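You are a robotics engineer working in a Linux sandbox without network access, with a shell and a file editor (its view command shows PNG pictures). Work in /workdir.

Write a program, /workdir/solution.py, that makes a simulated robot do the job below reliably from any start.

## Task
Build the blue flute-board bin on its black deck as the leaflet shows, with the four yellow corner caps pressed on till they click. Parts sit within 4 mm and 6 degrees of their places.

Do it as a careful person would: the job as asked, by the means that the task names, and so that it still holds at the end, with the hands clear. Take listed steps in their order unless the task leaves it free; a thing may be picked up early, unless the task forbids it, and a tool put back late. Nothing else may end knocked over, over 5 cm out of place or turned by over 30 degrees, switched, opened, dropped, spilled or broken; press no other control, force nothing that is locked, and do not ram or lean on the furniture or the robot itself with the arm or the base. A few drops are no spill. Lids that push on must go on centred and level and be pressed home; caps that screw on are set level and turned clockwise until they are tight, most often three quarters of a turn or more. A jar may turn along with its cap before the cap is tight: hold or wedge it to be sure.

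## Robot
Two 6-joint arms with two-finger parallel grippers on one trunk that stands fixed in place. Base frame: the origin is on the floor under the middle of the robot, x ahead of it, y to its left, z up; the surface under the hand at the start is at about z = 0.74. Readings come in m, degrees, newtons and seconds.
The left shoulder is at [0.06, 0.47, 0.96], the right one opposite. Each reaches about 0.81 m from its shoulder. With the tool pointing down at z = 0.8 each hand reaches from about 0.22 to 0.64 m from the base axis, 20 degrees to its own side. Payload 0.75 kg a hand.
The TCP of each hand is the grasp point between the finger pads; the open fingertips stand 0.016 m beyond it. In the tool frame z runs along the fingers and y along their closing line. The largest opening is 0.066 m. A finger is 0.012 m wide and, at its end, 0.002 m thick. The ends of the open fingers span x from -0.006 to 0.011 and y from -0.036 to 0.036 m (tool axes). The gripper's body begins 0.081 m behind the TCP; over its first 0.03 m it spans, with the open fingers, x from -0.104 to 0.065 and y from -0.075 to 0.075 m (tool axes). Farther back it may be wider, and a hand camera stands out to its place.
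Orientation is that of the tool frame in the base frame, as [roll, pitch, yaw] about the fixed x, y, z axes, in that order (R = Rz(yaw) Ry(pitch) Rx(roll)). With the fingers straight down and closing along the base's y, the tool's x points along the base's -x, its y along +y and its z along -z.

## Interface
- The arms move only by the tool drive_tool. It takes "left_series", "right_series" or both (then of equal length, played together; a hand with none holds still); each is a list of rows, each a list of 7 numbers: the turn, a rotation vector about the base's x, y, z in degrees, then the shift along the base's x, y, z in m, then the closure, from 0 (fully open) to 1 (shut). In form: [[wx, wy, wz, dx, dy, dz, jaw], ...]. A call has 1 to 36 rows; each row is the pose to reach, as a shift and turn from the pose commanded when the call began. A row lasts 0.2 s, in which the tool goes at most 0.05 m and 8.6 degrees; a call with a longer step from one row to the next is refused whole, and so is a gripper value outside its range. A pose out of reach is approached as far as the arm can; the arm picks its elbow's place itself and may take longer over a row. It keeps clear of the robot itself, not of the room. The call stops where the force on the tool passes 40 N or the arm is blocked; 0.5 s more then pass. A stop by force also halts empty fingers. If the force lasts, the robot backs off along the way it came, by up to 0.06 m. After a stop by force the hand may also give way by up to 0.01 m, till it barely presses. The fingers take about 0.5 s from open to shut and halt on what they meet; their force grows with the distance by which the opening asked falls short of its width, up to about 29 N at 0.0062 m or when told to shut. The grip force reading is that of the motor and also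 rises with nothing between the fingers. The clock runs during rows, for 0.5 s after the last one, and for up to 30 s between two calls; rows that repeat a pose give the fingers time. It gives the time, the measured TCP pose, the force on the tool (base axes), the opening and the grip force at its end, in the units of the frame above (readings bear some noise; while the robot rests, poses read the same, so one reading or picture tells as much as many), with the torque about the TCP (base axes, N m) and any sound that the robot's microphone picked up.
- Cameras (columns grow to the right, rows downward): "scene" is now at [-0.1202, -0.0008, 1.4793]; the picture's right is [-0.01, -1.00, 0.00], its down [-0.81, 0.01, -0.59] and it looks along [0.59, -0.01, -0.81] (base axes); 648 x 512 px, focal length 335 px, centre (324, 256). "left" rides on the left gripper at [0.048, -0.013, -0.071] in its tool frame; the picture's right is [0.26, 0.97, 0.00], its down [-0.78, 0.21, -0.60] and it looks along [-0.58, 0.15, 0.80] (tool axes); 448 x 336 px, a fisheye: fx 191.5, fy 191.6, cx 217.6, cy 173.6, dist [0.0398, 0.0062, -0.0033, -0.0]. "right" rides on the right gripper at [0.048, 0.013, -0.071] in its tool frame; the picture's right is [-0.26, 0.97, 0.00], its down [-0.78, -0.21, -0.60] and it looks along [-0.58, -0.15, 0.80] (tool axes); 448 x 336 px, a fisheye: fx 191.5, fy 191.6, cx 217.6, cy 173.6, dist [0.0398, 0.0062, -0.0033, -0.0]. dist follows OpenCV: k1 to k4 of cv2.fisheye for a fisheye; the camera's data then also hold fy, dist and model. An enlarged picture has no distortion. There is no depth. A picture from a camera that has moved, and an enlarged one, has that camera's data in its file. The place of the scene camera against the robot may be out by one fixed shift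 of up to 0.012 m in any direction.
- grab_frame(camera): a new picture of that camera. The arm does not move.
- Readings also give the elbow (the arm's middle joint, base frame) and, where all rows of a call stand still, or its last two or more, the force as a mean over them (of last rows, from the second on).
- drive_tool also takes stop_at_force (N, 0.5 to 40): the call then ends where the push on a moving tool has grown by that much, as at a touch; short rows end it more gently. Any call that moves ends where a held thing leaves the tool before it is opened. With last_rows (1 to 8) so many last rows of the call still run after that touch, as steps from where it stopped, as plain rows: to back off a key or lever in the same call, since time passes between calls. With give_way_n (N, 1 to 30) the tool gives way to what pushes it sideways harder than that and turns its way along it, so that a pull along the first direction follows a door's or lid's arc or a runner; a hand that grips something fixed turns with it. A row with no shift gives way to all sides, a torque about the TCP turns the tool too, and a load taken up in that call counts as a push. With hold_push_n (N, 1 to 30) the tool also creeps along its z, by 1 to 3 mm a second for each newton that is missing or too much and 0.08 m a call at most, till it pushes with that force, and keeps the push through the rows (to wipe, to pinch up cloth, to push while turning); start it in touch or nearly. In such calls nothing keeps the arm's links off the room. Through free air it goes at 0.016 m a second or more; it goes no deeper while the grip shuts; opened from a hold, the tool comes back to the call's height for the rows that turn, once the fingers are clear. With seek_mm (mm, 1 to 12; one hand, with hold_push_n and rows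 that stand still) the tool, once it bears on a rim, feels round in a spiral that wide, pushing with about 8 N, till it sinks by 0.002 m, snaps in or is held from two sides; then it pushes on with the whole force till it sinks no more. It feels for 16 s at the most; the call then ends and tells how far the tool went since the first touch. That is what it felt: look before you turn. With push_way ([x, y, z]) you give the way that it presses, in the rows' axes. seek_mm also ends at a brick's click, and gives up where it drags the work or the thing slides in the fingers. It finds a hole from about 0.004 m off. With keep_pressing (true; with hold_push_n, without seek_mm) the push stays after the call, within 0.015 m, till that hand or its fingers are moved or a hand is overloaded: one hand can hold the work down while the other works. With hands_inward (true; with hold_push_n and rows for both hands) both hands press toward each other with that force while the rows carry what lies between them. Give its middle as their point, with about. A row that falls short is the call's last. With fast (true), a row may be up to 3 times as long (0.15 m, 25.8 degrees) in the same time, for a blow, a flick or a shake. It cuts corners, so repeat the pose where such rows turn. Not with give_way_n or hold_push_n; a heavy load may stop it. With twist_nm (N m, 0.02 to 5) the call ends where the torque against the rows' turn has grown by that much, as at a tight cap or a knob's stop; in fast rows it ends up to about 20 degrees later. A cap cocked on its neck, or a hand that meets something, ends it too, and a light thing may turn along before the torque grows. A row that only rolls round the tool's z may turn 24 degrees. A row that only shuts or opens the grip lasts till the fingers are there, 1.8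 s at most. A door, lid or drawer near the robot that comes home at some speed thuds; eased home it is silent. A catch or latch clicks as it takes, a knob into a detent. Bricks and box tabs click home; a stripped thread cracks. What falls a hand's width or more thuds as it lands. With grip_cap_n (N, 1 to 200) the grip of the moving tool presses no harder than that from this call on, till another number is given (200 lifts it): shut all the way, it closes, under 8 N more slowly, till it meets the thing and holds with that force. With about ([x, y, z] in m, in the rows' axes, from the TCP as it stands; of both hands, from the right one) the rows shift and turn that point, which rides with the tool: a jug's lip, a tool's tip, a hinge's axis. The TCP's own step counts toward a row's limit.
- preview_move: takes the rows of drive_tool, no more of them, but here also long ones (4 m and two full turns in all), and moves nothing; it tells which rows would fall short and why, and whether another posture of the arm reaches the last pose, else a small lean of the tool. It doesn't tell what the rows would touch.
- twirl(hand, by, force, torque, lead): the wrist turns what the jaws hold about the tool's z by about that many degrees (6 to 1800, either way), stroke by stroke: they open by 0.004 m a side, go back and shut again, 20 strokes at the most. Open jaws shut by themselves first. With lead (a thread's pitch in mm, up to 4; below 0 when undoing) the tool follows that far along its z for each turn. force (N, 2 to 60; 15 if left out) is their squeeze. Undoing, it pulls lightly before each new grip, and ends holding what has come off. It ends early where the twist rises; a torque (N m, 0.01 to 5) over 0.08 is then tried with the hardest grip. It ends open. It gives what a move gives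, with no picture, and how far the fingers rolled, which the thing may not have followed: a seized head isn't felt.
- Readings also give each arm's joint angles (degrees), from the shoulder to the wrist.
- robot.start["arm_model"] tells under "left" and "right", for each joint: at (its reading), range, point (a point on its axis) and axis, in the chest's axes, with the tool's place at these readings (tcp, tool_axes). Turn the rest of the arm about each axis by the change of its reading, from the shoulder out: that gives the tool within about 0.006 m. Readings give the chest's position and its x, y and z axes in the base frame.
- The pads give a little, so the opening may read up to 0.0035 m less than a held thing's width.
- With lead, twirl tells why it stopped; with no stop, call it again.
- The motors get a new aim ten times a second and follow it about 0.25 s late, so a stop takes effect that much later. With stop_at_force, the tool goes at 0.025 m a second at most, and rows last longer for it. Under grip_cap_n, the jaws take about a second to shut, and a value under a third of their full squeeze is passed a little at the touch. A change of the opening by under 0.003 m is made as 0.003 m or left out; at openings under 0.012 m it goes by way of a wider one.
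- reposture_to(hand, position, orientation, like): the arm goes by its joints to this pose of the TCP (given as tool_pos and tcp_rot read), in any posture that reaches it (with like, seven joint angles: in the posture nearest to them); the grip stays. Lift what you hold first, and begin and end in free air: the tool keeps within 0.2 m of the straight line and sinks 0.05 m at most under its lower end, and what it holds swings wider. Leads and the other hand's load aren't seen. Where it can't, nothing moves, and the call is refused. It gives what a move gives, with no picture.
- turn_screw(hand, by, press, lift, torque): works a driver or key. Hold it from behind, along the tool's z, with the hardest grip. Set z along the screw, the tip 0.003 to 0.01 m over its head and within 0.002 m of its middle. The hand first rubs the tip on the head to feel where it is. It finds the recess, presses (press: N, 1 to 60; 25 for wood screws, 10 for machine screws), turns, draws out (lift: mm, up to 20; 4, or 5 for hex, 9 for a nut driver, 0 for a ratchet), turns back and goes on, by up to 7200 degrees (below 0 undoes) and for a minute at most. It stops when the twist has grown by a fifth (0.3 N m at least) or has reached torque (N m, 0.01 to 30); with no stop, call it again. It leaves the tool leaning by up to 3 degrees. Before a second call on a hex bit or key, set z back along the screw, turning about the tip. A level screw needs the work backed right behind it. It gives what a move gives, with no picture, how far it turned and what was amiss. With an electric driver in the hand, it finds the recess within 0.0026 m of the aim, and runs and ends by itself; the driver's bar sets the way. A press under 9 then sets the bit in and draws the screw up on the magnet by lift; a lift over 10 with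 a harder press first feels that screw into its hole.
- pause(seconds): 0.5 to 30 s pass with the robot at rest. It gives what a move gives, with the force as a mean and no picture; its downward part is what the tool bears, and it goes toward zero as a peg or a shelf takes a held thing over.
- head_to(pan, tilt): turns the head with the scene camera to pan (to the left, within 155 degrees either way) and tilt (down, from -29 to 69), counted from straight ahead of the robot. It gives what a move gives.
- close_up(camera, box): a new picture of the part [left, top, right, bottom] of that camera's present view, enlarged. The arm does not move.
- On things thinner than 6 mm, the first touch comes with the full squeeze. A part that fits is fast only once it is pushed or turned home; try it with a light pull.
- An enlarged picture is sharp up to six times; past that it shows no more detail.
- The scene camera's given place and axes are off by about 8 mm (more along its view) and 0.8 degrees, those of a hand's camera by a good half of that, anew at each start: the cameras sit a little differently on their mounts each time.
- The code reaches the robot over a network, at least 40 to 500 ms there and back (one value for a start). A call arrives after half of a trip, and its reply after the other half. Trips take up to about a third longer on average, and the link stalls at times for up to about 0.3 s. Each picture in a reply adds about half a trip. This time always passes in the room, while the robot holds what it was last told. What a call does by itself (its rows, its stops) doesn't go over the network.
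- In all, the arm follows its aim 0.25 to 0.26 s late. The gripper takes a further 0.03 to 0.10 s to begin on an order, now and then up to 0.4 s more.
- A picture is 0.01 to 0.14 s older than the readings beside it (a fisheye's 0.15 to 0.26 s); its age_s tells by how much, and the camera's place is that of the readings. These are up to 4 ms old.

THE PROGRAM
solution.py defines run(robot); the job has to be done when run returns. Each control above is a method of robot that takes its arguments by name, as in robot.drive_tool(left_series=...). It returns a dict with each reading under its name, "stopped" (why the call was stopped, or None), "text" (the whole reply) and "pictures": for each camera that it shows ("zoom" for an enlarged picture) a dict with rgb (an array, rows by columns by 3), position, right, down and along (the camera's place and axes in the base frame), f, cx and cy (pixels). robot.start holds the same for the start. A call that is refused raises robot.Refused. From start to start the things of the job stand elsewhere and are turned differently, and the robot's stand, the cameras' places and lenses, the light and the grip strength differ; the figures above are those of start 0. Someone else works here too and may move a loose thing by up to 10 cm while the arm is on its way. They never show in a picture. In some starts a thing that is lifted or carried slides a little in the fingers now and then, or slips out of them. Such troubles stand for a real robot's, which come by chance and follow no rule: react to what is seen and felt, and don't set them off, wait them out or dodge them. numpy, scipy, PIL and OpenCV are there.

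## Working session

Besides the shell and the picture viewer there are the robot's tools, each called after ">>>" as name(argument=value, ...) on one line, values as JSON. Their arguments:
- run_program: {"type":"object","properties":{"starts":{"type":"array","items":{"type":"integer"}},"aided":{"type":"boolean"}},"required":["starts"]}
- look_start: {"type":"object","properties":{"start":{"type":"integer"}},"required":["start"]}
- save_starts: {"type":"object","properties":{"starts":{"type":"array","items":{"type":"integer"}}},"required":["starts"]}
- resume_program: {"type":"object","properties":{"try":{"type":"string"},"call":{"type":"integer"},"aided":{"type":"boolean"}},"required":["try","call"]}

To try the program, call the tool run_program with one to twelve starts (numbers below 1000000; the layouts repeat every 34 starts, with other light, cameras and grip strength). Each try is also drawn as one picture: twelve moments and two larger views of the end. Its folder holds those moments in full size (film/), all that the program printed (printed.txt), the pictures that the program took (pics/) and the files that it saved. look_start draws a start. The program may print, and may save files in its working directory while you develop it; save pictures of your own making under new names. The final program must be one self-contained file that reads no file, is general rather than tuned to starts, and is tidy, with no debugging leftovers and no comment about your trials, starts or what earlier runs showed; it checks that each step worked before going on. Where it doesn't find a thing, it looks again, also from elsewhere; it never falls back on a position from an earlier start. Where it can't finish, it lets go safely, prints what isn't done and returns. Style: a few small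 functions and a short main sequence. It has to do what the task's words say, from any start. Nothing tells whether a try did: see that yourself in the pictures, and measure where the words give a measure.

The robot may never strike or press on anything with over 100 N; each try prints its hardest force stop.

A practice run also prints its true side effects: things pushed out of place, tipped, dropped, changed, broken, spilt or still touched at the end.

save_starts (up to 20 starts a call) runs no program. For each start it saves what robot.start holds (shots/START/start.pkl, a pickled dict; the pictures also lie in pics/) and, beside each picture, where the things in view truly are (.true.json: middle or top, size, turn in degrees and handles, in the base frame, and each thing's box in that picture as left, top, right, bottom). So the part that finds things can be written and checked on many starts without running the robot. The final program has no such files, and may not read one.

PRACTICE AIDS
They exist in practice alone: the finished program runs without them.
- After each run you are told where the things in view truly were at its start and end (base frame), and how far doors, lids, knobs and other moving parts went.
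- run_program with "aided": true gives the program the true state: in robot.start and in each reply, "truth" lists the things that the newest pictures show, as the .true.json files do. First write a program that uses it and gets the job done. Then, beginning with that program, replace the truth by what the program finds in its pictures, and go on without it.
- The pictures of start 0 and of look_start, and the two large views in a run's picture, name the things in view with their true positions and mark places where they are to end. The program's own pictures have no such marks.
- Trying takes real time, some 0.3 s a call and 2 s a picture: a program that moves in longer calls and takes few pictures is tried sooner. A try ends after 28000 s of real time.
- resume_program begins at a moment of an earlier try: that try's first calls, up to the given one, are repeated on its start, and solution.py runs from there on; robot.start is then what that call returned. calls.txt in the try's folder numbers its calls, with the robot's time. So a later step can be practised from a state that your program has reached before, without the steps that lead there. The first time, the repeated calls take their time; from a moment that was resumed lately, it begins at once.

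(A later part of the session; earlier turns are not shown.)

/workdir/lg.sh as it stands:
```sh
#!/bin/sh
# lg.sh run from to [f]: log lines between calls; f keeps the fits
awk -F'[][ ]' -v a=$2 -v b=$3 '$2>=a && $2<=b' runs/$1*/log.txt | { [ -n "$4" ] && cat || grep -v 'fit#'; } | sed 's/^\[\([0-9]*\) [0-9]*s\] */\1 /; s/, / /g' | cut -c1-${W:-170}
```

```bash
cd /workdir && cat src/h_handling.py src/i_main.py
```

```text
# ---------------------------------------------------------------- handling

HAND_DOUBT, FIRST_DOUBT, MOUNT_DOUBT = (3, 3, 3, 1, 1, 1), (15, 15, 12, 4, 4, 4), (4, 4, 8, 0.5, 0.5, 0.5)
HELD_DOUBT, SEATED_DOUBT = (3, 0.7, 3, 0.8, 3, 0.8), (0.2, 0.2, 0.3, 0.5, 0.5, 0.3)
SEEN, WELL_SEEN = 0.42, 0.6


def calibrate(arm):
    """Finds how the hand's camera sits from the fingers in its picture, over a background that shows them."""
    nominal = arm.camera.local
    arm.anchor()
    for step in (0, 50, 50, 50):
        arm.move(shift(y=step * np.sign(arm.shoulder[1])) @ arm.hand.T)
        matches = arm.rig.fit([arm.rig.picture(arm.camera)], arm.fingers, {arm.camera: MOUNT_DOUBT}, 12)
        if all(share(matches, finger) > 0.5 for finger in arm.fingers):
            return
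        arm.camera.local = nominal


def get_bearings(arm):
    """Finds where the hand truly is from all that its camera sees; returns the picture."""
    rig = arm.rig
    picture, lying, tried = rig.picture(arm.camera), [thing for thing in rig.things if not rig.holder(thing)], []
    for arm.hand.local in (arm.hand.local, arm.reading):
        matches = [rig.fit([picture], lying, {arm.hand: FIRST_DOUBT}, reach) for reach in (30, 10)][-1]
        tried.append((share(matches, *lying), len(tried), arm.hand.local))
    rig.accept({arm.hand: max(tried)[2]})
    return picture


def between_jaws(T):
    """What the shut jaws leave of a small pose in the tool's axes: a slide and a turn along their faces."""
    return pose(T[:3, 3] * [1, 0, 1], turn_between(np.eye(4), T) * [0, 1, 0])


def check_ends(rig, pictures, part):
    """A channel that has slid lengthwise still lies on its old edges, so other places along them are tried too."""
    here, tried = part.local, []
    for x in (0, *range(-90, 91, 15)):
        part.local = here @ shift(x)
        hits, count = rig.fit(pictures, [part], {part: (6, 0.3, 0.3, 0.1, 0.1, 0.1)})[part]
        tried.append((2 * hits - count * (1 if tried else 0.9), -len(tried), part.local))
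    _, number, best = max(tried)
    part.local = best if number else here
    if norm((part.local - here)[:3, 3]) > 10:
        raise Trouble(f'the {part.name} has slid')


def look(arm, groups, spots, reach=0, others=(), also=()):
    """Measures the hand, what it holds and some groups of things in close views of the spots; each group must show."""
    rig, bodies = arm.rig, [*itertools.chain(*groups), *others]
    pictures = [rig.picture(arm.camera), rig.picture(arm.camera, spots), rig.picture(rig.scene, spots)]
    posts = [post for post in rig.seated(POST) if post in bodies]
    rig.accept({arm.grip: between_jaws(arm.grip.local), **{post: post.seat for post in posts}})
    free = {arm.hand: HAND_DOUBT, arm.grip: HELD_DOUBT, **doubts(rig, bodies), **dict.fromkeys(posts, SEATED_DOUBT), **dict(also)}
    best = before = {body: body.local for body in free}
    best_share = SEEN
    for wide, more in ((reach, 1), (10, 2), (25, 4)):
        matches = rig.fit(pictures, bodies, {body: [d * more if d >= 1 else d for d in free[body]] for body in free}, wide)
        least = min(share(matches, *group) for group in groups)
        if least > best_share:
            best, best_share = {body: body.local for body in free}, least + 0.1
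        rig.accept(before)
        if least > WELL_SEEN:
            break
    rig.accept(best)
    if best is before:
        raise Trouble(f'the {min(groups, key=lambda group: share(matches, *group))[0].name} is not where it was')
    if reach > 4 and bodies[0].kind is CHANNEL:
        check_ends(rig, pictures, bodies[0])


def travel(arm, T):
    """Goes up, across and down, so that the fingers and what they hold clear everything."""
    if norm(arm.clear(arm.hand.T) - arm.hand.T) > 3:
        arm.move(arm.clear(arm.hand.T))
    arm.anchor()
    arm.follow(arm.swing(arm.clear(T)))
    arm.move(T)


def park(arm):
    side = np.sign(arm.shoulder[1])
    rest = placed(grip_pose(-20 * side), (280, 560 * side, 1080))
    if norm(rest - arm.hand.T) > 20:
        travel(arm, rest)


def look_around(rig):
    """Seeks the things that are missing with the hands' cameras, from one place after another."""
    for (x, y, towards), arm in itertools.product([(330, 220, -100), (480, 260, -45), (330, 440, -70)], rig.arms[::-1]):
        if missing(rig) and not rig.on(arm.grip):
            side = np.sign(arm.shoulder[1])
            arm.open_to(OPENING)
            travel(arm, placed(grip_pose(towards * side), (x, y * side, 980)))
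            find_missing(rig, TopView([get_bearings(arm)]))
            park(arm)


def grip(arm, part, grasp, tilt=0):
    """Comes down on a part, looking again as it nears, and shuts the fingers on it.

    Where the arm is too short to come straight, it comes with a tilt and tips the part toward itself on its foot.
    """
    rig, approach = arm.rig, tilted(grasp, tilt, grasp[2, 3])
    rig.failed.append(Way(arm, part, grasp, None, 0))
    group = rig.on(rig.deck) if part.rides_on(rig.deck) else [part]
    near = [thing for thing in rig.things if thing not in group and norm((thing.T - part.T)[:2, 3]) < 250]
    spots = apply(part.T @ grasp, box((-45, 45), (-30, 30), (-15, 45)))
    arm.open_to(part.kind.width + 20)
    travel(arm, arm.clear(shift(z=60) @ part.T @ approach))
    get_bearings(arm)
    look(arm, [group], spots, 8, near)
    for height in (30, 0):
        arm.settle(shift(z=height) @ part.T @ approach, 1.5)
        look(arm, [group], spots, 5 * (height > 0), near)
    arm.settle(part.T @ tilted(grasp, tilt * HAND / (HAND + grasp[2, 3]), 0), 1)
    arm.open_to(0)
    arm.grip.local = np.eye(4)
    if abs(arm.opening - part.kind.width + 1) > 2.5:
        raise Trouble(f'the {part.name} is not between the fingers')


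def let_go(arm, kind):
    arm.open_to(kind.width + 18)
    arm.move(shift(z=40) @ arm.hand.T, 12)


def carry_to(arm, part, T):
    """Where the hand must be for the part to be at T."""
    return T @ inv(part.T) @ arm.hand.T


def take(way):
    """Grips a part and draws it up. A loose one that is not found is forgotten, so that it is sought anew."""
    arm, part = way.arm, way.part
    try:
        grip(arm, part, way.grasp, way.tilt)
    except Trouble:
        if not part.parent:
            arm.rig.things.remove(part)
        raise
    part.parent, part.seat, part.local = arm.grip, None, between_jaws(inv(arm.hand.T) @ part.T @ way.grasp) @ inv(way.grasp)
    arm.move(carry_to(arm, part, part.T @ shift(z=45)), 8)
    look(arm, [[part]], corners_of(part), 6)


def lay_down(arm, part, spot):
    travel(arm, carry_to(arm, part, spot @ shift(z=40)))
    get_bearings(arm)
    arm.move(carry_to(arm, part, spot @ shift(z=8)), 4, free=False)
    arm.move(carry_to(arm, part, spot @ shift(z=-6)), 2, free=False)
    part.parent, part.local = None, spot
    let_go(arm, part.kind)


def place_of(rig, seat):
    """Where a seat on the deck is, shifted as the tops of the posts beside it lean."""
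    beside = [post for post in rig.seated(POST) if norm((post.seat - seat)[:2, 3]) < 110]
    leans = [(post.local - post.seat)[:2] @ [0, 0, 112, 1] for post in beside]
    return rig.deck.T @ shift(*np.mean(leans or [(0, 0)], 0)) @ seat


def over(arm, part, seat, height):
    return carry_to(arm, part, place_of(arm.rig, seat) @ shift(z=height))


def offset(arm, part, seat, reach=0):
    """How far each corner of a held part's foot is from where it belongs, in the seat's axes."""
    rig, foot = arm.rig, part.kind.foot
    spots = np.vstack([apply(part.T, foot), apply(rig.deck.T @ seat @ shift(z=part.kind.gates[0]), foot)])
    look(arm, [[part], rig.on(rig.deck)], spots, reach)
    return apply(inv(place_of(rig, seat)) @ part.T, foot) - foot


def lower(arm, part, seat, gate):
    """Lowers a part into a gate, sliding off an end that catches; tells whether it has entered."""
    arm.move(over(arm, part, seat, max(gate - 8, 2)), 2, free=False)
    heights = offset(arm, part, seat)[:, 2]
    if heights.min() + 3 < gate - 3 < heights.max():
        aside = -4 * np.sign(part.kind.foot[heights.argmax(), 0]) * part.T[:3, 0] * [1, 1, 0]
        arm.move(shift(*aside) @ arm.hand.T, 1, free=False)
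        arm.move(shift(z=-8) @ arm.hand.T, 2, free=False)
        heights = offset(arm, part, seat)[:, 2]
    return heights.max() < gate - 3


def engage(arm, part, seat, gate):
    """Lines a held part up just above a gate, by sight, till it enters."""
    for attempt in range(10):
        arm.move(over(arm, part, seat, gate + 20), 15)
        arm.move(over(arm, part, seat, gate + 4), 2)
        if abs(offset(arm, part, seat)[:, :2]).max() < 0.8 + 0.15 * attempt and lower(arm, part, seat, gate):
            return
    raise Trouble(f'the {part.name} does not enter its seat')


def push_home(arm, part, seat):
    """Slides an entered part down and presses till it is seen to be home or, if it is a cap, till it clicks."""
    if (inv(arm.rig.deck.T @ seat) @ part.T)[2, 3] > 8:
        arm.move(over(arm, part, seat, 3), 5, free=False)
    for force in (10, 15, 20, 26, 32):
        arm.press(force)
        if arm.rig.clicked if part.kind is CAP else offset(arm, part, seat, 4)[:, 2].max() < 2:
            return
    raise Trouble(f'the {part.name} does not go home')


def check_seated(arm, part):
    """Measures a part that has been let go in its seat; one that stands off it counts as not set."""
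    rig, corners = arm.rig, part.shape.corners
    look(arm, [[part], [t for t in rig.on(rig.deck) if t is not part]], corners_of(part), also={part: (1.5, 1.5, 3, 1, 1, 1)})
    misses = apply(part.local, corners) - apply(part.seat, corners)
    if max(*abs(misses[:, 2]), norm(misses.mean(0))) > 3 and part.kind is not CAP:
        part.seat = None
        raise Trouble(f'the {part.name} stands off its seat')
    part.local = part.seat


def insert(arm, part, seat):
    rig = arm.rig
    travel(arm, arm.clear(over(arm, part, seat, part.kind.gates[0] + 35)))
    get_bearings(arm)
    offset(arm, part, seat, 8)
    rig.clicked = False
    for gate in part.kind.gates:
        engage(arm, part, seat, gate)
    push_home(arm, part, seat)
    part.parent, part.local, part.seat = rig.deck, seat, seat
    let_go(arm, part.kind)
    check_seated(arm, part)


def drag(way, path):
    """Slides the deck along a path by one of its handles."""
    arm, deck = way.arm, way.arm.rig.deck
    grip(arm, way.part, way.grasp)
    held = inv(deck.T) @ arm.hand.T
    joints = np.array([arm.joints, *(arm.joints_for(T @ held) for T in path[1:])])
    joints[1:-1] = (joints[:-2] + joints[1:-1] + joints[2:]) / 3
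    arm.follow([a + (b - a) * t for a, b in zip(joints, joints[1:]) for t in (1 / 3, 2 / 3, 1)], free=False)
    arm.press(5)
    T = arm.hand.T @ inv(held)
    deck.local = on_table(*T[:2, 3], heading(T[:3, 0]))
    let_go(arm, way.part.kind)


# ---------------------------------------------------------------- the job

def open_seats(rig):
    """The kind of part that is next, and its seats that are still empty."""
    for kind, seats in STEPS:
        seats = [seat for seat in seats if all(norm((seat - part.seat)[:3, 3]) > 4 for part in rig.seated(kind))]
        if seats:
            return kind, seats
    return None, []


def put_away(rig, kinds):
    """Lays down what the hands hold of these kinds."""
    for part in [part for part in rig.things if rig.holder(part) and part.kind in kinds]:
        rig.holder(part).grip.local = np.eye(4)
        way = way_aside(rig, part, rig.deck.T[None])
        if way:
            lay_down(way.arm, part, way.seat)
            take_stock(rig)


def advance(rig, kind, seats):
    """Sets one part, or moves the deck or a small part in its way so that one can be set."""
    put_away(rig, (CHANNEL, CAP))
    ways = ways_to(rig, kind, seats)
    if not ways:
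        look_around(rig)
        raise Trouble(f'no {kind.name} can be taken')
    way, cost = best_way(rig, ways, rig.deck.T)
    handle, path = best_drag(rig, ways) if not way or cost > min(way.cost for way in ways) + 1.5 else (None, None)
    if not handle:
        if not rig.holder(way.part):
            take(way)
        return insert(way.arm, way.part, way.seat)
    for part in in_the_way(rig, path):
        aside = way_aside(rig, part, path)
        if aside and not rig.on(aside.arm.grip):
            take(aside)
            return lay_down(aside.arm, part, aside.seat)
    return drag(handle, path)


def back_off(rig):
    """After trouble, each hand keeps a part that it still holds and opens on anything else."""
    for arm in rig.arms:
        for part in rig.on(arm.grip):
            if arm.opening < part.kind.width - 3:
                rig.things.remove(part)
        if not rig.on(arm.grip):
            arm.open_to(arm.opening + 15 * (arm.closure == 1))


def take_stock(rig):
    first = rig.floor is None
    for arm in rig.arms:
        park(arm)
    survey(rig)
    if first:
        look_around(rig)
    return open_seats(rig)


def give_up(rig):
    """Sets down what the hands hold, takes them clear and tells what is left to do."""
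    with suppress(Trouble, rig.robot.Refused):
        put_away(rig, [kind for kind, _ in STEPS])
        for arm in rig.arms:
            park(arm)
    left = [f'{len(seats) - len(rig.seated(kind))} {kind.name}' for kind, seats in STEPS if len(seats) > len(rig.seated(kind))]
    print('Not finished. Still to be set:', ', '.join(left))


def run(robot):
    rig, troubles = Rig(robot), 0
    for arm in rig.arms:
        calibrate(arm)
    for _ in range(80):
        try:
            kind, seats = take_stock(rig)
            if not seats:
                return print('The bin is built.')
            advance(rig, kind, seats)
            troubles, rig.failed = 0, []
        except (Trouble, robot.Refused) as trouble:
            print('Trouble:', trouble)
            back_off(rig)
            troubles += 1
            if troubles == 5:
                break
    give_up(rig)
```

```bash
cd /workdir && W=260 ./lg.sh 034_start47 0 70 | head -120; cat runs/034_start47/calls.txt | head -70 | cut -c1-200
```

```text
10 SURVEY
14 TAKE right post (603,-139,9) lean 20 head 9 tilt 0 cost 1.4
16 says ['stopped in row 6 (right hand): the force on the tool passed its limit at 68 N (the readings are from after the stop); the commanded pose is now the me']
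16 TROUBLE the right arm is held up
21 SURVEY
25 TAKE right post (603,-139,10) lean 30 head 9 tilt 0 cost 1.3
27 says ['stopped in row 5 (right hand): the force on the tool passed its limit at 45 N (the readings are from after the stop); the commanded pose is now the me']
27 TROUBLE the right arm is held up
32 SURVEY
36 TAKE right post (593,-84,-80) lean 30 head 10 tilt 0 cost 1.9
38 says ['stopped in row 6 (right hand): the force on the tool passed its limit at 56 N (the readings are from after the stop); the commanded pose is now the me']
38 TROUBLE the right arm is held up
43 SURVEY
47 TAKE right post (584,-30,10) lean 45 head 10 tilt 0 cost 2.6
49 says ['stopped in row 6 (right hand): the force on the tool passed its limit at 56 N (the readings are from after the stop); the commanded pose is now the me']
49 TROUBLE the right arm is held up
54 SURVEY
58 TAKE right post (602,-138,10) lean 20 head 9 tilt 0 cost 3.5
60 says ['stopped in row 6 (right hand): the force on the tool passed its limit at 48 N (the readings are from after the stop); the commanded pose is now the me']
60 TROUBLE the right arm is held up
1 0.8 s reposture_to
2 1.8 s drive_tool
3 1.8 s grab_frame
4 2.7 s reposture_to
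5 3.6 s drive_tool
6 3.7 s grab_frame
7 8.3 s drive_tool
8 9.3 s drive_tool
9 15.0 s drive_tool
10 16.0 s drive_tool
11 16.1 s close_up
12 16.1 s close_up
13 16.2 s close_up
14 27.7 s close_up
15 29.4 s drive_tool
16 31.4 s drive_tool
17 32.4 s drive_tool
18 33.4 s drive_tool
19 34.2 s reposture_to
20 35.7 s drive_tool
21 36.7 s drive_tool
22 36.9 s close_up
23 36.9 s close_up
24 37.0 s close_up
25 39.8 s close_up
26 41.4 s drive_tool
27 42.9 s drive_tool
28 43.9 s drive_tool
29 44.9 s drive_tool
30 45.6 s reposture_to
31 47.0 s drive_tool
32 48.0 s drive_tool
33 48.0 s close_up
34 48.1 s close_up
35 48.2 s close_up
36 50.7 s close_up
37 52.1 s drive_tool
38 54.1 s drive_tool
39 55.0 s drive_tool
40 56.0 s drive_tool
41 56.8 s reposture_to
42 58.4 s drive_tool
43 59.4 s drive_tool
44 59.4 s close_up
45 59.5 s close_up
46 59.6 s close_up
47 62.4 s close_up
48 63.9 s drive_tool
49 65.5 s drive_tool
50 66.6 s drive_tool
51 67.6 s drive_tool
52 68.3 s reposture_to
53 69.9 s drive_tool
54 70.9 s drive_tool
55 70.9 s close_up
56 71.0 s close_up
57 71.1 s close_up
58 73.6 s close_up
59 75.0 s drive_tool
60 76.9 s drive_tool
61 77.9 s drive_tool
62 78.8 s drive_tool
63 79.6 s reposture_to
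64 81.0 s drive_tool
65 81.9 s drive_tool
```

```bash
cd /workdir && cat trace_run.py; W=400 ./lg.sh 034_start47 14 17; ls runs/034_start47 runs/034_start47/film; W=260 ./lg.sh 034_start8 0 2000 | tail -30;
```

```text
"""runs sol.run with logging; resumes when RESUME is set"""
import os
os.environ['OMP_NUM_THREADS']=os.environ['OPENBLAS_NUM_THREADS']='1'
import sys,time,traceback,numpy as np,cv2,sol as S,dbg,off
from dbg import log
cv2.setNumThreads(1)
def v6(T): return np.r_[T[:3,3],S.turn_between(np.eye(4),T)].round(1).tolist()
def flat(T): return '(%.0f,%.0f,%.0f)'%(*T[:2,3],S.heading(T[:3,0]))
def wrap(name,before=None,after=None):
    f=getattr(S,name)
    def g(*a,**k):
        if before: before(*a,**k)
        r=f(*a,**k)
        if after: after(r,*a,**k)
        return r
    setattr(S,name,g)
def way(w): return '%s %s %s lean %.0f head %.0f tilt %d cost %.1f'%(w.arm.side,w.part.name,flat(w.part.T),S.arccos(-w.grasp[2,2]),S.heading(-(w.part.T@w.grasp)[:3,0]),w.tilt,w.cost)
def check(rig):
    """compares the model with the truth, when aided"""
    tr=rig.robot.truth
    if not tr: return
    bad=[]; T=[(t,b) for t in tr for b in off.things_of([t])]; pairs=[]
    for t,b in T:
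        c=[m for m in rig.things if m.shape is b.shape]
        if c: pairs.append((t,b,min(c,key=lambda m:S.norm(S.apply(m.T,m.shape.middle)-1000*np.array(t['centre'])))))
        else: bad.append('missing '+b.name)
    P=np.array([S.apply(m.T,m.shape.middle) for t,b,m in pairs]); Q=1000*np.array([t['centre'] for t,b,m in pairs]); ok=S.norm(P-Q,axis=1)<45
    for _ in range(3):
        R=S.Rotation.align_vectors((Q[ok]-Q[ok].mean(0))*[1,1,0],(P[ok]-P[ok].mean(0))*[1,1,0])[0]; E=R.apply(P-P[ok].mean(0))+Q[ok].mean(0)-Q; E[:,2]=P[:,2]-Q[:,2]; d=S.norm(E,axis=1); ok=d<max(5,np.median(d)*2)
    yaw=R.as_rotvec(degrees=True)[2]
    for (t,b,m),e in zip(pairs,E):
        per={S.POST:360,S.CAP:1}.get(b.kind,180); a=(S.heading(m.T[:3,0])+yaw-t['yaw']+per/2)%per-per/2
        if S.norm(e)>4 or abs(a)>4 or t.get('tilt',0)>2: bad.append('%s%s e%s a%.0f tilt%s'%(b.name,flat(b.T),e.round().tolist(),a,t.get('tilt')))
    if bad: log('  DIFFERS',bad)
def trace():
    wrap('survey',lambda rig:dbg.keep(S,rig),lambda r,rig:check(rig))
    wrap('take',lambda w:log('TAKE',way(w)))
    wrap('drag',lambda w,p:log('DRAG',way(w),flat(p[0]),'->',flat(p[-1]),len(p)))
    wrap('lay_down',lambda arm,part,spot:log('LAY',part.name,flat(spot)))
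    wrap('insert',lambda arm,part,seat:log('INSERT',part.name,flat(seat),'joints',arm.joints_for(S.over(arm,part,seat,0)).round().astype(int).tolist()))
    wrap('offset',None,lambda r,arm,part,seat,*a:log('  offset',v6(S.inv(S.place_of(arm.rig,seat))@part.T),'grip',v6(arm.grip.local)[::2],'lean',v6(S.inv(arm.rig.deck.T@seat)@S.place_of(arm.rig,seat))[:2],'Fz',arm.force[2]))
    wrap('let_go',lambda arm,kind:None)
    k0=S.look
    def look(arm,groups,*a,**k):
        k0(arm,groups,*a,**k)
        for p in k.get('also',()): log('  seated',v6(S.inv(p.seat)@p.local))
    S.look=look
    f0=S.Arm.follow
    def follow(self,path,*a,**k):
        f0(self,path,*a,**k)
        if os.path.exists('/workdir/v/JOINTS'): log('    E',(path[-1]-self.joints).round(2),'mm',(self.reading-self.forward(path[-1])[2])[:3,3].round(1))
    S.Arm.follow=follow
    p0=S.Arm.press; F=[]; y0=S.Arm.play
    def play(self,c,**k):
        q=self.joints; r=y0(self,c,**k); F.append(self.force.tolist())
        if os.path.exists('/workdir/v/JOINTS'): log('    J moved',(self.joints-q).round(2),'lead',(self.inverse(self.command)-self.joints).round(2),'learnt',self.learnt[:,:3].round(2).tolist(),'F',self.force)
        return r
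    S.Arm.play=play
    def press(self,f): z=self.hand.T[2,3]; p0(self,f); log('  press',f,'sank %.1f'%(z-self.hand.T[2,3]),'F',F[-2],'opening %.1f'%self.opening)
    S.Arm.press=press
    t0=S.Trouble.__init__
    def init(self,*a): t0(self,*a); log('TROUBLE',*a)
    S.Trouble.__init__=init
def run(robot,resume=None):
    trace()
    if resume:
        robot,rig=dbg.resume(S,robot,*resume); S.Rig.__new__=lambda *a:rig; S.Rig.__init__=lambda *a:None; S.calibrate=lambda a:None
    else: robot=dbg.hook(S,robot)
    if os.path.exists('/workdir/v/HOOK.py'): exec(open('/workdir/v/HOOK.py').read(),dict(globals(),robot=robot))
    if os.path.exists('/workdir/v/STOP'):
        n=[int(open('/workdir/v/STOP').read())]; a0=S.advance
        def advance(*a):
            n[0]-=1
            try: a0(*a)
            finally:
                if n[0]<=0: raise SystemExit
        S.advance=advance
    try: S.run(robot)
    except SystemExit: pass
    except Exception: log(traceback.format_exc()); raise
14 TAKE right post (603,-139,9) lean 20 head 9 tilt 0 cost 1.4
16 says ['stopped in row 6 (right hand): the force on the tool passed its limit at 68 N (the readings are from after the stop); the commanded pose is now the me']
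16 TROUBLE the right arm is held up
runs/034_start47:
calls.txt
film
film.png
log.txt
ov
pics
printed.txt
solution.py
state_10.pkl
state_21.pkl
state_32.pkl
state_43.pkl
state_54.pkl

runs/034_start47/film:
00_0s.png
01_8s.png
02_15s.png
03_33s.png
04_40s.png
05_45s.png
06_51s.png
07_56s.png
08_62s.png
09_74s.png
10_79s.png
11_82s.png
965 offset [0.4 1.7 13.9 0.3 -0.4 -0.2] grip [-1.0 -1.2 -0.1] lean [0.2 0.2] Fz 3.9
970 offset [0.5 0.3 13.2 0.3 0.2 0.3] grip [-1.0 -1.3 -0.1] lean [0.1 0.1] Fz 4.6
974 offset [0.2 0.1 3.4 0.1 0.4 0.1] grip [-0.9 -1.4 -0.1] lean [0.9 0.7] Fz 3.6
976 press 10 sank 2.2 F [1.9 1.3 12.9] opening 28.6
977 says ['heard: snap']
978 press 15 sank 1.2 F [10.9 12.1 18.8] opening 28.6
983 seated [0.5 0.3 -0.3 0.1 0.3 -0.0]
985 SURVEY
988 DRAG left short wall (446,157,99) lean 10 head -81 tilt 0 cost 0.0 (348,141,-171) -> (354,-4,-171) 9
1011 press 5 sank 1.3 F [-1.8 2.6 9.2] opening 2.8
1016 SURVEY
1019 TAKE right cap (718,-273,-10) lean 40 head 20 tilt 0 cost 2.6
1021 says ['stopped in row 8 (right hand): the force on the tool passed its limit at 51 N (the readings are from after the stop); the commanded pose is now the me']
1021 TROUBLE the right arm is held up
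1026 SURVEY
1029 TAKE right cap (718,-273,-9) lean 48 head -9 tilt 0 cost 3.2
1031 says ['stopped in row 10 (right hand): the force on the tool passed its limit at 64 N (the readings are from after the stop); the commanded pose is now the m']
1031 TROUBLE the right arm is held up
1036 SURVEY
1039 TAKE right cap (718,-273,-10) lean 40 head -10 tilt 0 cost 4.2
1041 says ['stopped in row 9 (right hand): the force on the tool passed its limit at 49 N (the readings are from after the stop); the commanded pose is now the me']
1041 TROUBLE the right arm is held up
1046 SURVEY
1049 TAKE right cap (718,-273,-0) lean 40 head 30 tilt 0 cost 4.5
1051 says ['stopped in row 8 (right hand): the force on the tool passed its limit at 52 N (the readings are from after the stop); the commanded pose is now the me']
1051 TROUBLE the right arm is held up
1056 SURVEY
1059 TAKE right cap (718,-273,-1) lean 40 head -1 tilt 0 cost 4.7
1061 says ['stopped in row 9 (right hand): the force on the tool passed its limit at 55 N (the readings are from after the stop); the commanded pose is now the me']
1061 TROUBLE the right arm is held up
```

```bash
cd /workdir && cat src/b_vision.py src/f_survey.py
```

```text
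# ---------------------------------------------------------------- fitting shapes to pictures

ALIKE = ('black', 'grey', 'finger'), ('blue',), ('yellow',), ('brown',)
TABLE_COLOUR = np.array([180.0, 148.0, 104.0])


def ramp(value, zero, one):
    return np.clip((value - zero) / (one - zero), 0, 1)


def colour_masks(rgb):
    """How much each pixel of a picture, balanced on the table's colour, looks like each colour, from 0 to 1."""
    red, green, blue = cv2.split(cv2.GaussianBlur(rgb.astype(np.float32), (0, 0), 1) + 6)
    warmth, redness = np.log(red / blue), np.log(red / green)
    neutral, wood = ramp(warmth, 0.4, 0.25) * ramp(warmth, -0.5, -0.3), ramp(warmth, 0.35, 0.47) * ramp(warmth, 1.15, 0.95)
    dark_wood = ramp(redness, 0.21, 0.27) * ramp(green, 110, 90)
    return {'black': neutral * ramp(green, 130, 100), 'grey': neutral * ramp(green, 45, 65),
            'blue': ramp(warmth, -0.2, -0.5), 'yellow': ramp(warmth, 0.95, 1.3), 'finger': ramp(cv2.max(red, blue), 76, 51),
            'brown': wood * dark_wood, 'table': wood * (1 - dark_wood) * ramp(green, 55, 75) * ramp(redness, 0.34, 0.28)}


class Camera(Body):
    def __init__(self, name, first, parent=None):
        axes = np.array([first['right'], first['down'], first['along']]).T
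        super().__init__(name, local=pose(first['position'] * 1000, Rotation.from_matrix(axes).as_rotvec(degrees=True)))
        self.ride_on(parent)
        self.first = Picture(self, first)
        pixels = self.first.project(box(range(300, 640, 10), range(-500, 500, 10), (TABLE,)))
        colours = sample(self.first.rgb, pixels[None, self.first.shows(pixels)])[0].astype(float) + 6
        warm = colours[colours[:, 0] > 1.25 * colours[:, 2]]
        self.gains = TABLE_COLOUR / np.median(warm if len(warm) > 50 else [TABLE_COLOUR], axis=0)


class Picture:
    def __init__(self, camera, data):
        self.camera, self.rgb, self.dist = camera, data['rgb'], data.get('dist')
        self.focal = np.array([data['f'], data.get('fy', data['f'])])
        self.centre = np.array([data['cx'], data['cy']]) - 0.5
        self.size = np.array(self.rgb.shape[1::-1])
        self.tones = cv2.GaussianBlur(10 * np.sqrt(self.rgb.astype(np.float32) + 4), (0, 0), 0.7)
        self.masks = {}

    def project(self, points):
        q = apply(inv(self.camera.T), points)
        if self.dist is None:
            return q[..., :2] / np.maximum(q[..., 2:], 1) * self.focal + self.centre
        angle = np.arctan2(norm(q[..., :2], axis=-1, keepdims=True), q[..., 2:])
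        return unit(q[..., :2]) * angle * np.polyval([*self.dist[::-1], 1], angle ** 2) * self.focal + self.centre

    def shows(self, pixels):
        inside = ((pixels > 4) & (pixels < self.size - 5)).all(-1)
        return inside if self.dist is None else inside & (norm(pixels - self.centre, axis=-1) < 0.47 * self.size[0])

    def mask(self, colour):
        self.masks = self.masks or colour_masks(self.rgb * self.camera.gains)
        return self.masks[colour]


def sample(image, pixels, how=cv2.INTER_LINEAR):
    pixels = pixels.astype(np.float32)
    return cv2.remap(image, pixels[..., 0], pixels[..., 1], how, borderMode=cv2.BORDER_REPLICATE)


def hidden_by(bodies, eye, points):
    hidden = np.zeros(len(points), bool)
    for body in bodies:
        back = inv(body.T)
        hidden[~hidden] = body.shape.hides(apply(back, eye), apply(back, points[~hidden]))
    return hidden


class Edges:
    """The edge samples of some bodies that a picture should show; with `outline`, only those against another colour."""

    def __init__(self, picture, bodies, solids, outline=False):
        self.picture, self.bodies = picture, bodies
        eye = picture.camera.T[:3, 3]
        rows = [self.facing(body, eye, outline) for body in bodies]
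        owner = np.concatenate([np.full(len(r), k) for k, r in enumerate(rows)])
        points, tangents, outward = np.concatenate(rows).transpose(1, 0, 2)
        keep = ~hidden_by(solids, eye, points)
        for alike in ALIKE if outline else ():
            mine = keep & np.array([body.colour in alike for body in bodies])[owner]
            behind = eye + 4 * (points[mine] + 2 * outward[mine] - eye)
            keep[mine] = ~hidden_by([s for s in solids if s.colour in alike], eye, behind)
        pixels, keep = picture.project(points), np.flatnonzero(keep)
        keep = keep[np.unique(pixels[keep] // 4 @ [1, 1000], return_index=True)[1]]  # edges that coincide count once
        self.owner, self.points, self.pixels = owner[keep], points[keep], pixels[keep]
        self.along = unit(self.drift(tangents[keep]))
        self.normals = self.along[:, ::-1] * [1, -1]
        scale = (self.drift(outward[keep]) * self.normals).sum(1)
        self.normals, self.scale = self.normals * np.sign(scale)[:, None], abs(scale)

    def facing(self, body, eye, outline):
        """Places, directions and outward normals of the samples on the body's near side, some pixels apart."""
        shape, T = body.shape, body.T
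        sight = apply(inv(T), eye) - shape.points
        front1, front2 = (sight * shape.face1).sum(1) > 0, (sight * shape.face2).sum(1) > 0
        crease = front1 & ((shape.face1 * shape.face2).sum(1) < 0.9)
        pixels = self.picture.project(apply(T, shape.points))
        spacing = norm(self.picture.project(apply(T, shape.points + shape.tangents)) - pixels, axis=1) * shape.spacing
        sparse = np.arange(len(pixels)) * 0.618034 % 1 < spacing / 5
        outward = unit(np.cross(sight, shape.tangents))
        outward *= np.sign((outward * (shape.face1 + shape.face2)).sum(1))[:, None]
        rows = np.stack([apply(T, shape.points), shape.tangents @ T[:3, :3].T, outward @ T[:3, :3].T], 1)
        wanted = (front1 ^ front2) & shape.has_colour if outline else (front1 ^ front2) | crease
        return rows[wanted & sparse & self.picture.shows(pixels)]

    def drift(self, directions):
        """Pixels moved for each millimetre."""
        return (self.picture.project(self.points + 0.01 * directions) - self.pixels) * 100

    def across(self, offsets):
        return self.pixels[:, None] + self.normals[:, None] * offsets[..., None]

    def colouring(self, spots):
        values = np.zeros(spots.shape[:2])
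        for k in np.unique(self.owner):
            values[self.owner == k] = sample(self.picture.mask(self.bodies[k].colour), spots[self.owner == k])
        return values

    def colour_ends(self, reach):
        """Pixel offsets, up to `reach` millimetres away, at which each body's colour ends, and how clearly."""
        offsets = np.clip(reach * self.scale / 24, 0.5, 4)[:, None] * np.arange(-28, 29)
        total = np.cumsum(self.colouring(self.across(offsets)), 1)
        drop = (2 * total[:, 4:-4] - total[:, :-8] - total[:, 8:]) / 4
        found, strength = peaks(drop, (offsets[:, 4:-4] + offsets[:, 5:-3]) / 2)
        return found, ramp(strength, 0.2, 0.6)

    def contrasts(self, reach):
        """Pixel offsets, up to `reach` millimetres away, at which the picture has an edge, and how clearly."""
        count = int(np.clip(2 * reach * np.median(self.scale), 8, 40))
        step = np.clip(reach * self.scale / count, 0.5, 3)[:, None]
        offsets = step * np.arange(-count, count + 1)
        spots = self.across(offsets)
        profile = sum(sample(self.picture.tones, spots + k * self.along[:, None], cv2.INTER_CUBIC) for k in (-2, 0, 2)) / 3
        found, strength = peaks(norm(profile[:, 2:] - profile[:, :-2], axis=2), offsets[:, 1:-1])
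        return found, ramp(strength / np.tanh(0.8 * step), 4, 16) * (0.5 + 0.5 * self.colouring(self.across(found - 2)))

    def slopes(self, free):
        """How the samples move across their edges with the six pose numbers of each free body."""
        slope = np.stack([(self.drift(axis) * self.normals).sum(1) for axis in np.eye(3)], 1)
        columns = []
        for body in free:
            T = body.T
            sign = np.array([b.rides_on(body) for b in self.bodies], float) - self.picture.camera.rides_on(body)
            push = slope * sign[self.owner, None]
            columns += [push @ T[:3, :3], np.radians(np.cross(self.points - T[:3, 3], push)) @ T[:3, :3]]
        return np.hstack(columns)


def peaks(values, offsets):
    """The offsets and heights of the four best peaks in each row."""
    crest = values * (values >= maximum_filter1d(values, 7))
    best = np.argsort(-crest[:, 1:-1] * (1.3 - abs(np.linspace(-1, 1, values.shape[1] - 2))))[:, :4] + 1
    before, top, after = (np.take_along_axis(values, best + k, 1) for k in (-1, 0, 1))
    fraction = np.clip((before - after) / np.minimum(before - 2 * top + after, -1e-6) / 2, -0.5, 0.5)
    return offsets[:, :1] + (best + fraction) * np.diff(offsets[:, :2]), np.take_along_axis(crest, best, 1)


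def best_match(slopes, found, strength, blurs, now, starts):
    """Robust least squares from several starts, in units of the doubts; the best result and each sample's match."""
    x = starts
    for blur in blurs:
        misses = found - ((x - now) @ slopes.T)[..., None]
        match = strength / (1 + (misses / blur[..., None]) ** 2) ** 2
        pick = match.argmax(2)[..., None]
        miss, match = (np.take_along_axis(a, pick, 2)[..., 0] for a in (misses, match))
        best = (match.sum(1) - (x ** 2).sum(1)).argmax()
        weighted = slopes.T * (match / blur ** 2 / 4)[:, None]
        x = x + np.linalg.solve(weighted @ slopes + np.eye(len(now)), weighted @ miss[..., None] - x[..., None])[..., 0]
    return x[best], (abs(miss[best]) < 0.8) & (match[best] > 0.08)


def fit(pictures, bodies, free, solids, reach=0):
    """Moves the free bodies till the edges of `bodies` lie on those in the pictures.

    `free` gives each one's doubt as six numbers (three shifts, three turns, in its own axes). With a `reach`,
    colours that far off are sought first. Returns for each body how many of its edge samples match, of how many.
    """
    first, doubts = [body.local for body in free], np.concatenate(list(free.values())).astype(float)
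    x, hits, owner, random = np.zeros(len(doubts)), np.zeros(0), np.zeros(0), np.random.default_rng(0)
    by_colour = [(True, reach * part, 12) for part in (1, 0.6, 0.3) if reach]
    for outline, span, count in by_colour + [(False, 9, 16), (False, 9, 24), (False, 3, 12), (False, 0, 1)]:
        views = [edges for edges in (Edges(p, bodies, solids, outline) for p in pictures) if len(edges.owner)]
        if not views:
            continue
        columns = [(e.slopes(free) * doubts, e.scale, e.owner, *(e.colour_ends(span) if outline else e.contrasts(span)))
                   for e in views]
        slopes, scale, owner, found, strength = (np.concatenate(column) for column in zip(*columns))
        widths = span * scale * np.linspace(1 if outline else 0.15, 1, count)[:, None]
        blurs = [np.hypot(part * widths, 2 if outline else 0.8) for part in (0.6, 0.4, 0.25, 0.12, 0.06, 0, 0)]
        coarse = slopes / (25 * scale[:, None] + 10)
        looseness = np.linalg.cholesky(inv(coarse.T @ coarse + np.eye(len(x))))
        starts = x + random.normal(size=(count, len(x))) @ looseness.T * np.linspace(0, 1.5, count)[:, None]
        x, hits = best_match(slopes, found, strength, blurs[:5] if outline else blurs, x, starts)
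        for body, local, change in zip(free, first, (x * doubts).reshape(-1, 6)):
            body.local = local @ pose(change[:3], change[3:])
    return {body: (hits[owner == k].sum(), (owner == k).sum()) for k, body in enumerate(bodies)}


def share(matches, *bodies):
    hits, count = np.sum([matches[body] for body in bodies], 0)
    return hits / (count + 10)


# ---------------------------------------------------------------- finding things

COLOURS = 'table', 'black', 'grey', 'blue', 'yellow', 'brown'
MAP_POINTS = stack(*np.meshgrid(*(a + CELL * np.arange(n) for a, n in zip(MAP_CORNER, MAP_SHAPE[::-1]))), TABLE)
SCENE_DOUBT, LYING_DOUBT = (8, 8, 12, 0.8, 0.8, 0.8), (4, 4, 0.3, 0.1, 0.1, 2)
STORED_DOUBTS = {STAND: (1.5, 1, 0.3, 0.7, 0.7, 2), RACK: (1.5, 0.7, 0.3, 3, 0.4, 1)}
FOUND = 0.4


class TopView:
    """The colours in some pictures of one camera, laid out on the map of the table."""

    def __init__(self, pictures):
        self.eye = pictures[0].camera.T[:3, 3]
        rgb, self.unseen = np.zeros((*MAP_SHAPE, 3)), np.ones(MAP_SHAPE, bool)
        for picture in pictures:
            pixels = picture.project(MAP_POINTS)
            shown = picture.shows(pixels)
            rgb[shown], self.unseen[shown] = sample(picture.rgb, pixels)[shown] * picture.camera.gains, False
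        self.masks = colour_masks(rgb)

    def paint(self, bodies, whole=True):
        """Where the bodies appear, each with the number of its colour."""
        labels = np.zeros(MAP_SHAPE, np.uint8)
        for body in sorted(bodies, key=lambda b: (b.parent is not None, -norm(b.T[:3, 3] - self.eye))):
            T, number = body.T, COLOURS.index(body.colour) if body.colour in COLOURS else 1
            for piece in body.shape.pieces if whole else body.shape.coloured:
                rays = apply(T, piece) - self.eye
                spots = self.eye + rays * (TABLE - self.eye[2]) / np.minimum(rays[:, 2:], -10)
                if rays[:, 2].mean() < -20:
                    cv2.fillConvexPoly(labels, cv2.convexHull(cells(spots)), number)
        return labels

    def evidence(self, others):
        """For each colour, what a cell counts inside a thing's outline; for the table's, what it counts round it."""
        unknown = self.unseen | (grown(self.paint(others), 2) > 0)
        inside = [np.where(unknown, 0.25, self.masks[colour]) for colour in COLOURS[1:]]
        return np.float32([np.where(unknown, -0.15, self.masks['table'] - 1), *inside])

    def match(self, evidence, group, T, reach):
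        """The best score of a group, whose first member carries the rest, within reach of T, and where that is."""
        before, group[0].local = group[0].local, T
        labels, group[0].local = self.paint(group, whole=False), before
        outline = cv2.dilate(labels, np.ones((9, 9)))
        x, y, width, height = cv2.boundingRect(outline)
        labels, outline = (a[y:y + height, x:x + width] for a in (labels, outline))
        steps, scores, inside = int(reach / CELL), np.zeros((1, 1), np.float32), np.count_nonzero(labels)
        ring = np.count_nonzero(outline) - inside
        for number in np.unique(labels[outline > 0]):
            weight = 1 / inside if number else np.clip(1 / inside, 0.5 / ring, 1.4 / ring)
            window = cv2.getRectSubPix(evidence[number], (width + 2 * steps, height + 2 * steps),
                                       (x + (width - 1) / 2, y + (height - 1) / 2))
            scores = scores + weight * cv2.matchTemplate(window, np.float32((outline > 0) & (labels == number)), cv2.TM_CCORR)
        _, score, _, where = cv2.minMaxLoc(scores)
        return score, shift(*(np.array(where) - steps) * CELL * 0.95) @ T

    def search(self, evidence, group, places, reach):
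        """The best match of a group within reach of the places; of turns that look alike, the nearest to its own."""
        half = 180 / len(group[0].kind.twins)
        yaws = heading(group[0].T[:3, 0]) + np.arange(-half, half, 8)
        found = [self.match(evidence, group, on_table(x, y, yaw), reach) for x, y, _ in places for yaw in yaws]
        for step in (3, 1):
            best = sorted(found, key=lambda match: -match[0])[:step]
            found = [self.match(evidence, group, T @ spin(z=k * step), 10 * step) for _, T in best for k in range(-2, 3)]
        return max(found, key=lambda match: match[0], default=(0, None))


def doubts(rig, things):
    free = [thing for thing in things if thing.parent is not rig.deck and not rig.holder(thing)]
    return {thing: STORED_DOUBTS[thing.parent.kind] if thing.parent else LYING_DOUBT for thing in free}


def follow_moves(rig, view):
    """Finds the things that have been moved."""
    for thing in [thing for thing in rig.things if not thing.parent]:
        group = rig.on(thing)
        evidence = view.evidence([solid for solid in rig.solids() if solid not in group])
        here = view.match(evidence, group, thing.T, 2)[0]
        score, T = view.search(evidence, group, [thing.T[:3, 3]], 130)
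        if score > max(FOUND, here + 0.06):
            thing.local = T


def missing(rig):
    return [kind for kind, count in COUNTS.items() for _ in range(count - len(rig.all(kind)))]


def find_missing(rig, view, kinds=COUNTS):
    """Adds what the view shows of the things that are not known."""
    for kind in kinds:
        while kind in missing(rig):
            first, evidence = Thing(kind), view.evidence(rig.solids())
            group = [first, *(Thing(part, place, first) for part, place in LOADS.get(kind, ()))]
            reach = 90 if kind in LOADS else 310
            places = box(np.arange(170 + reach, 790, 2 * reach), np.arange(reach - 620, 700, 2 * reach), (0,))
            likely = read(distances(evidence[COLOURS.index(kind.colour)] > 0.8), places) < 1.5 * reach
            score, first.local = view.search(evidence, group, places[likely], reach)
            if score < FOUND:
                break
            rig.things += group


def chart_room(rig, view):
    """Maps the free top of the table. The robot's platform hides it in front; what does so at the back rises steeply."""
    top = np.uint8((view.masks['table'] > 0.3) | (grown(view.paint(rig.things), 8) > 0))
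    top = cv2.morphologyEx(cv2.morphologyEx(top, cv2.MORPH_CLOSE, np.ones((7, 7))), cv2.MORPH_OPEN, np.ones((21, 21)))
    labels = cv2.connectedComponents(top)[1]
    rig.floor = labels == read(labels, rig.deck.T[:3, 3])
    front = MAP_POINTS[0, int(np.median(rig.floor[200:-200].argmax(1))), 0]
    rig.platform.local = shift(np.clip(0.85 * (front - 209), -25, 25))
    rig.room = np.maximum(3 * distances(rig.floor | (MAP_POINTS[..., 0] < 620)), relief([rig.platform]))


def groove_darkness(rig, picture, T):
    """How much darker than its flanks a groove on the +x side of a post at T would be; a little if it is hidden."""
    marks = np.vstack([box((7, 8.5), (-1, 0, 1), (112.1,)), box((10.1,), (0,), range(60, 110, 10))])
    rows = np.stack([apply(T, marks + [0, y, 0]) for y in (0, 5.5, -5.5)])
    seen = ~hidden_by(rig.solids(), picture.camera.T[:3, 3], rows.reshape(-1, 3)).reshape(3, -1).any(0)
    groove, *flanks = sample(picture.tones, picture.project(rows)).mean(2)
    return np.mean([*(1 - groove / np.minimum(*flanks))[seen], 0.08])


def orient_posts(rig, picture, posts):
    """Turns each post's model so that its grooves lie on the two darkest sides; tells whether any had to be turned."""
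    first, tried = {post: post.local for post in posts}, {post: [] for post in posts}
    for angle in (0, 90, 180, 270):
        rig.accept({post: first[post] @ spin(z=angle) for post in posts})
        rig.fit([picture], posts, doubts(rig, posts))
        for post in posts:
            tried[post].append((sum(groove_darkness(rig, picture, post.T @ spin(z=a)) for a in (0, 90)), angle, post.local))
    best = {post: max(tried[post]) for post in posts}
    rig.accept({post: best[post][2] for post in posts})
    return any(angle for _, angle, _ in best.values())


def place_scene_camera(rig, pictures):
    """Corrects the scene camera's pose by the large things, whose sizes are known, and maps the table."""
    find_missing(rig, TopView(pictures), (RACK, DECK, STAND))
    if len(rig.things) < 12:
        raise Trouble('the deck, the stand or the rack is not to be seen')
    for reach in (10, 0):
        rig.fit(pictures, rig.things, {rig.scene: SCENE_DOUBT, **doubts(rig, rig.things)}, reach)
    view = TopView(pictures)
    chart_room(rig, view)
    find_missing(rig, view)
    chart_room(rig, view)


def survey(rig):
    """Brings all that is known of the table up to date from the scene camera."""
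    pictures = [rig.picture(rig.scene, box((200, 800), (y - 210, y + 210), (TABLE,)), 0) for y in (-400, 0, 400)]
    if rig.floor is None:
        place_scene_camera(rig, pictures)
    view = TopView(pictures)
    follow_moves(rig, view)
    find_missing(rig, view)
    lying = [thing for thing in rig.things if not rig.holder(thing)]
    rig.fit(pictures, lying, doubts(rig, lying), 6)
    posts = [post for post in rig.all(POST) if post.parent in rig.all(STAND)]
    if posts:
        orient_posts(rig, rig.picture(rig.scene, corners_of(*posts), 4), posts)
```

```bash
cd /workdir && cat t5.py dbg.py | head -120
```

```text
"""replays the recorded surveys"""
import os
os.environ['OMP_NUM_THREADS']=os.environ['OPENBLAS_NUM_THREADS']='1'
import dbg,sol as S,numpy as np,cv2,pickle,time,glob,json,sys,trace_run as TR
from sol import *
ALL=[0,1,3,5,6,8,9,12,16,17,18,19]
S.Rig.clicked=False; S.Rig.failed=[]; S.Rig.platform=Body('platform',PLATFORM,'black')
def state(run,call='*'):
    names=dbg.named(S); names['robot']=None
    class Un(pickle.Unpickler):
        def persistent_load(s,k): return names[k]
    return Un(open(glob.glob(f'runs/{run}/state_{call}.pkl')[0],'rb')).load()
def replay(s,hands=True):
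    rig=state(f'018_start{s}'); rec=pickle.load(open(f'runs/018_start{s}/survey.pkl','rb'))
    class R: truth=json.load(open(f'shots/{s}/pics/000_scene.true.json'))['things']
    rig.platform=Body('platform',PLATFORM,'black'); rig.robot=R; cams={'scene':rig.scene,'left':rig.left.camera,'right':rig.right.camera}; shown=[]
    def picture(camera,*a):
        name,data,reply=rec.pop(0); assert name==camera.name; shown.append(Picture(cams[name],data)); return shown[-1]
    rig.picture=picture; parked=rec[0][2]; survey(rig); first=[k.name for k in missing(rig)]
    while rec and hands and missing(rig):
        name,_,reply=rec[0]; rig.take(reply); arm=getattr(rig,name); seek_from_hand(arm) if hasattr(S,'seek_from_hand') else find_missing(rig,TopView([get_bearings(arm)]))
    rig.take(parked); rig.shown=shown
    return rig,first
if __name__=='__main__':
    TR.log=lambda *a:print('   ',*a)
    g0=S.groove_darkness; D=[]
    def g(*a): D.append(g0(*a)); return D[-1]
    S.groove_darkness=g
    s0=TopView.search; SC=[]
    def se(self,ev,group,*a): r=s0(self,ev,group,*a); SC.extend(['%s%.2f'%(group[0].name[:2],r[0])]*int(a[-1]!=130)); return r
    TopView.search=se
    for s in list(map(int,sys.argv[1:])) or ALL:
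        t=time.time(); SC.clear(); rig,first=replay(s); d=np.array(D[-16:]).reshape(4,4); p=np.sort(np.array(D[-32:]).reshape(4,4,2).sum(2).T,1)
        print(s,'%.0fs'%(time.time()-t),first,'platform %.0f'%rig.platform.local[0,3],'margins',(p[:,3]-p[:,2]).round(2),' '.join(SC)); TR.check(rig)
        SC.clear(); c=dict(COUNTS); COUNTS[CAP]+=1; COUNTS[CHANNEL]+=1; find_missing(rig,TopView(rig.shown[:3])); COUNTS.update(c); print('      false',SC)
"""development helpers: logging, overlays, recording of fits, truth"""
import os,sys,time,pickle,io,numpy as np,cv2
np.set_printoptions(linewidth=200,suppress=True,precision=2)
LOG=[None]; N=[0]; P=[0]; CALLS=[0]; T0=time.time()
def log(*a):
    if LOG[0] is None: LOG[0]=open('log.txt','a',buffering=1)
    print('[%d %ds]'%(CALLS[0],time.time()-T0),*a,file=LOG[0])
def overlay(S,pic,bodies,solids,scale=1.5):
    im=cv2.resize(pic.rgb,None,fx=scale,fy=scale,interpolation=cv2.INTER_CUBIC); im=(255*(im/255.)**0.75).astype(np.uint8)
    e=S.Edges(pic,bodies,solids,False)
    if len(e.owner):
        f,s=e.contrasts(0); ok=((abs(f)<.8)&(s>.15)).any(1)
        for p,o in zip(e.pixels,ok): cv2.circle(im,tuple(((p+.5)*scale*16-8).astype(int)),13,(0,255,0) if o else (255,0,0),-1,cv2.LINE_AA,4)
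    return im
def row(ims):
    H=max(i.shape[0] for i in ims); return np.hstack([np.pad(i,((0,H-i.shape[0]),(0,0),(0,0))) for i in ims])
def shapes(S):
    out={}
    for k,v in vars(S).items():
        if isinstance(v,S.Shape): out[k]=v
        elif isinstance(v,S.Kind): out[k+'.shape']=v.shape
    out['F0'],out['F1']=S.FINGERS
    return out
def dump(S,name,pictures,bodies,free,solids,reach):
    names={id(v):k for k,v in shapes(S).items()}; order=[]
    def ix(b):
        if b is None: return None
        if not any(b is o for o in order): ix(b.parent); order.append(b)
        return [b is o for o in order].index(True)
    rec=dict(pictures=[(ix(p.camera),p.info) for p in pictures],bodies=[ix(b) for b in bodies],free=[(ix(b),d) for b,d in free.items()],solids=[ix(b) for b in solids],reach=reach)
    rec['tree']=[(b.name,names.get(id(b.shape)),b.colour,b.local,ix(b.parent),{k:v for k,v in vars(b).items() if k in ('gains',)}) for b in order]
    pickle.dump(rec,open(name,'wb'))
def load(S,name):
    rec=pickle.load(open(name,'rb')); sh=shapes(S); B=[]; run=os.path.dirname(os.path.dirname(name))
    for n,s,c,l,p,x in rec['tree']: b=S.Body(n,sh.get(s),c,l,None if p is None else B[p]); vars(b).update(x); B.append(b)
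    files=sorted((f for f in os.listdir(run+'/pics') if f.endswith('.png') and not f.startswith('000_')),key=lambda f:int(f.split('_')[0]))
    pics=[S.Picture(B[c],dict(d,rgb=cv2.imread(os.path.join(run,'pics',d['file'] if isinstance(d['file'],str) else files[d['file']]))[...,::-1].copy())) for c,d in rec['pictures']]
    return pics,[B[k] for k in rec['bodies']],{B[k]:d for k,d in rec['free']},[B[k] for k in rec['solids']],rec['reach']
def delta(S,A,B): D=S.inv(A)@B; return np.r_[D[:3,3],S.turn_between(np.eye(4),D)]
def hook(S,robot):
    f0=S.fit; p0=S.Picture.__init__; os.makedirs('ov',exist_ok=True)
    for k,d in robot.start.get('pictures',{}).items(): d['file']='000_%s.png'%k
    def init(self,camera,data): p0(self,camera,data); self.info={k:v for k,v in data.items() if k!='rgb'}
    S.Picture.__init__=init
    def fit(pictures,bodies,free,solids,reach=0):
        name='%03d'%N[0]; N[0]+=1; dump(S,'ov/%s.pkl'%name,pictures,bodies,free,solids,reach)
        before={b:b.local for b in free}; t=time.time(); r=f0(pictures,bodies,free,solids,reach); t=time.time()-t
        short=lambda b:b.name.split()[-1]
        if not(len(bodies)==1 and list(free)==list(bodies)): log('fit#%s %.1fs'%(name,t),' '.join('%s=%.2f'%(short(b)[:2],S.share(r,b)) for b in r),'|',' '.join('%s[%s]'%(short(b),' '.join('%.1f'%v for v in delta(S,before[b],b.local))) for b in free if abs(delta(S,before[b],b.local)).max()>0.7))
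        return r
    S.fit=fit
    class R:
        start=robot.start; Refused=robot.Refused; truth=None
        def __getattr__(s,k):
            def call(**a):
                CALLS[0]+=1; o=getattr(robot,k)(**a)
                for c,d in (o.get('pictures') or {}).items(): d['file']=P[0]; P[0]+=1
                if o.get('truth'): R.truth=o['truth']
                if k in ('drive_tool','reposture_to'):
                    known=('stops so far','t:','left_','right_','left joints','right joints','chest','head')
                    extra=[l[:150] for l in o['text'].split('\n') if not l.startswith(known)]
                    if extra: log('  says',extra)
                return o
            return call
    return R()
def named(S):
    out=shapes(S); out.update({k:v for k,v in vars(S).items() if isinstance(v,S.Kind)}); return out
def keep(S,rig):
    names={id(v):k for k,v in named(S).items()}; names[id(rig.robot)]='robot'
    class Pk(pickle.Pickler):
        def persistent_id(s,o): return names.get(id(o))
    for c in (rig.scene,rig.left.camera,rig.right.camera): c.first.masks={}
    Pk(open('state_%d.pkl'%CALLS[0],'wb')).dump(rig); log('SURVEY')
def resume(S,robot,run,call):
    import glob
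    robot=hook(S,robot); CALLS[0]=call; names=named(S); names['robot']=robot
    class Un(pickle.Unpickler):
        def persistent_load(s,k): return names[k]
    rig=Un(open(glob.glob('/workdir/runs/%s*/state_%d.pkl'%(run,call))[0],'rb')).load()
    if not hasattr(rig,'platform'): rig.platform=S.Body('platform',S.PLATFORM,'black')
    for a in rig.arms: a.learnt=np.zeros((2,6)) if a.learnt.ndim==1 else a.learnt; a.solids=sorted(a.solids,key=lambda b:b.name!='link')
    rig.failed=getattr(rig,'failed',[])
    return robot,rig
```

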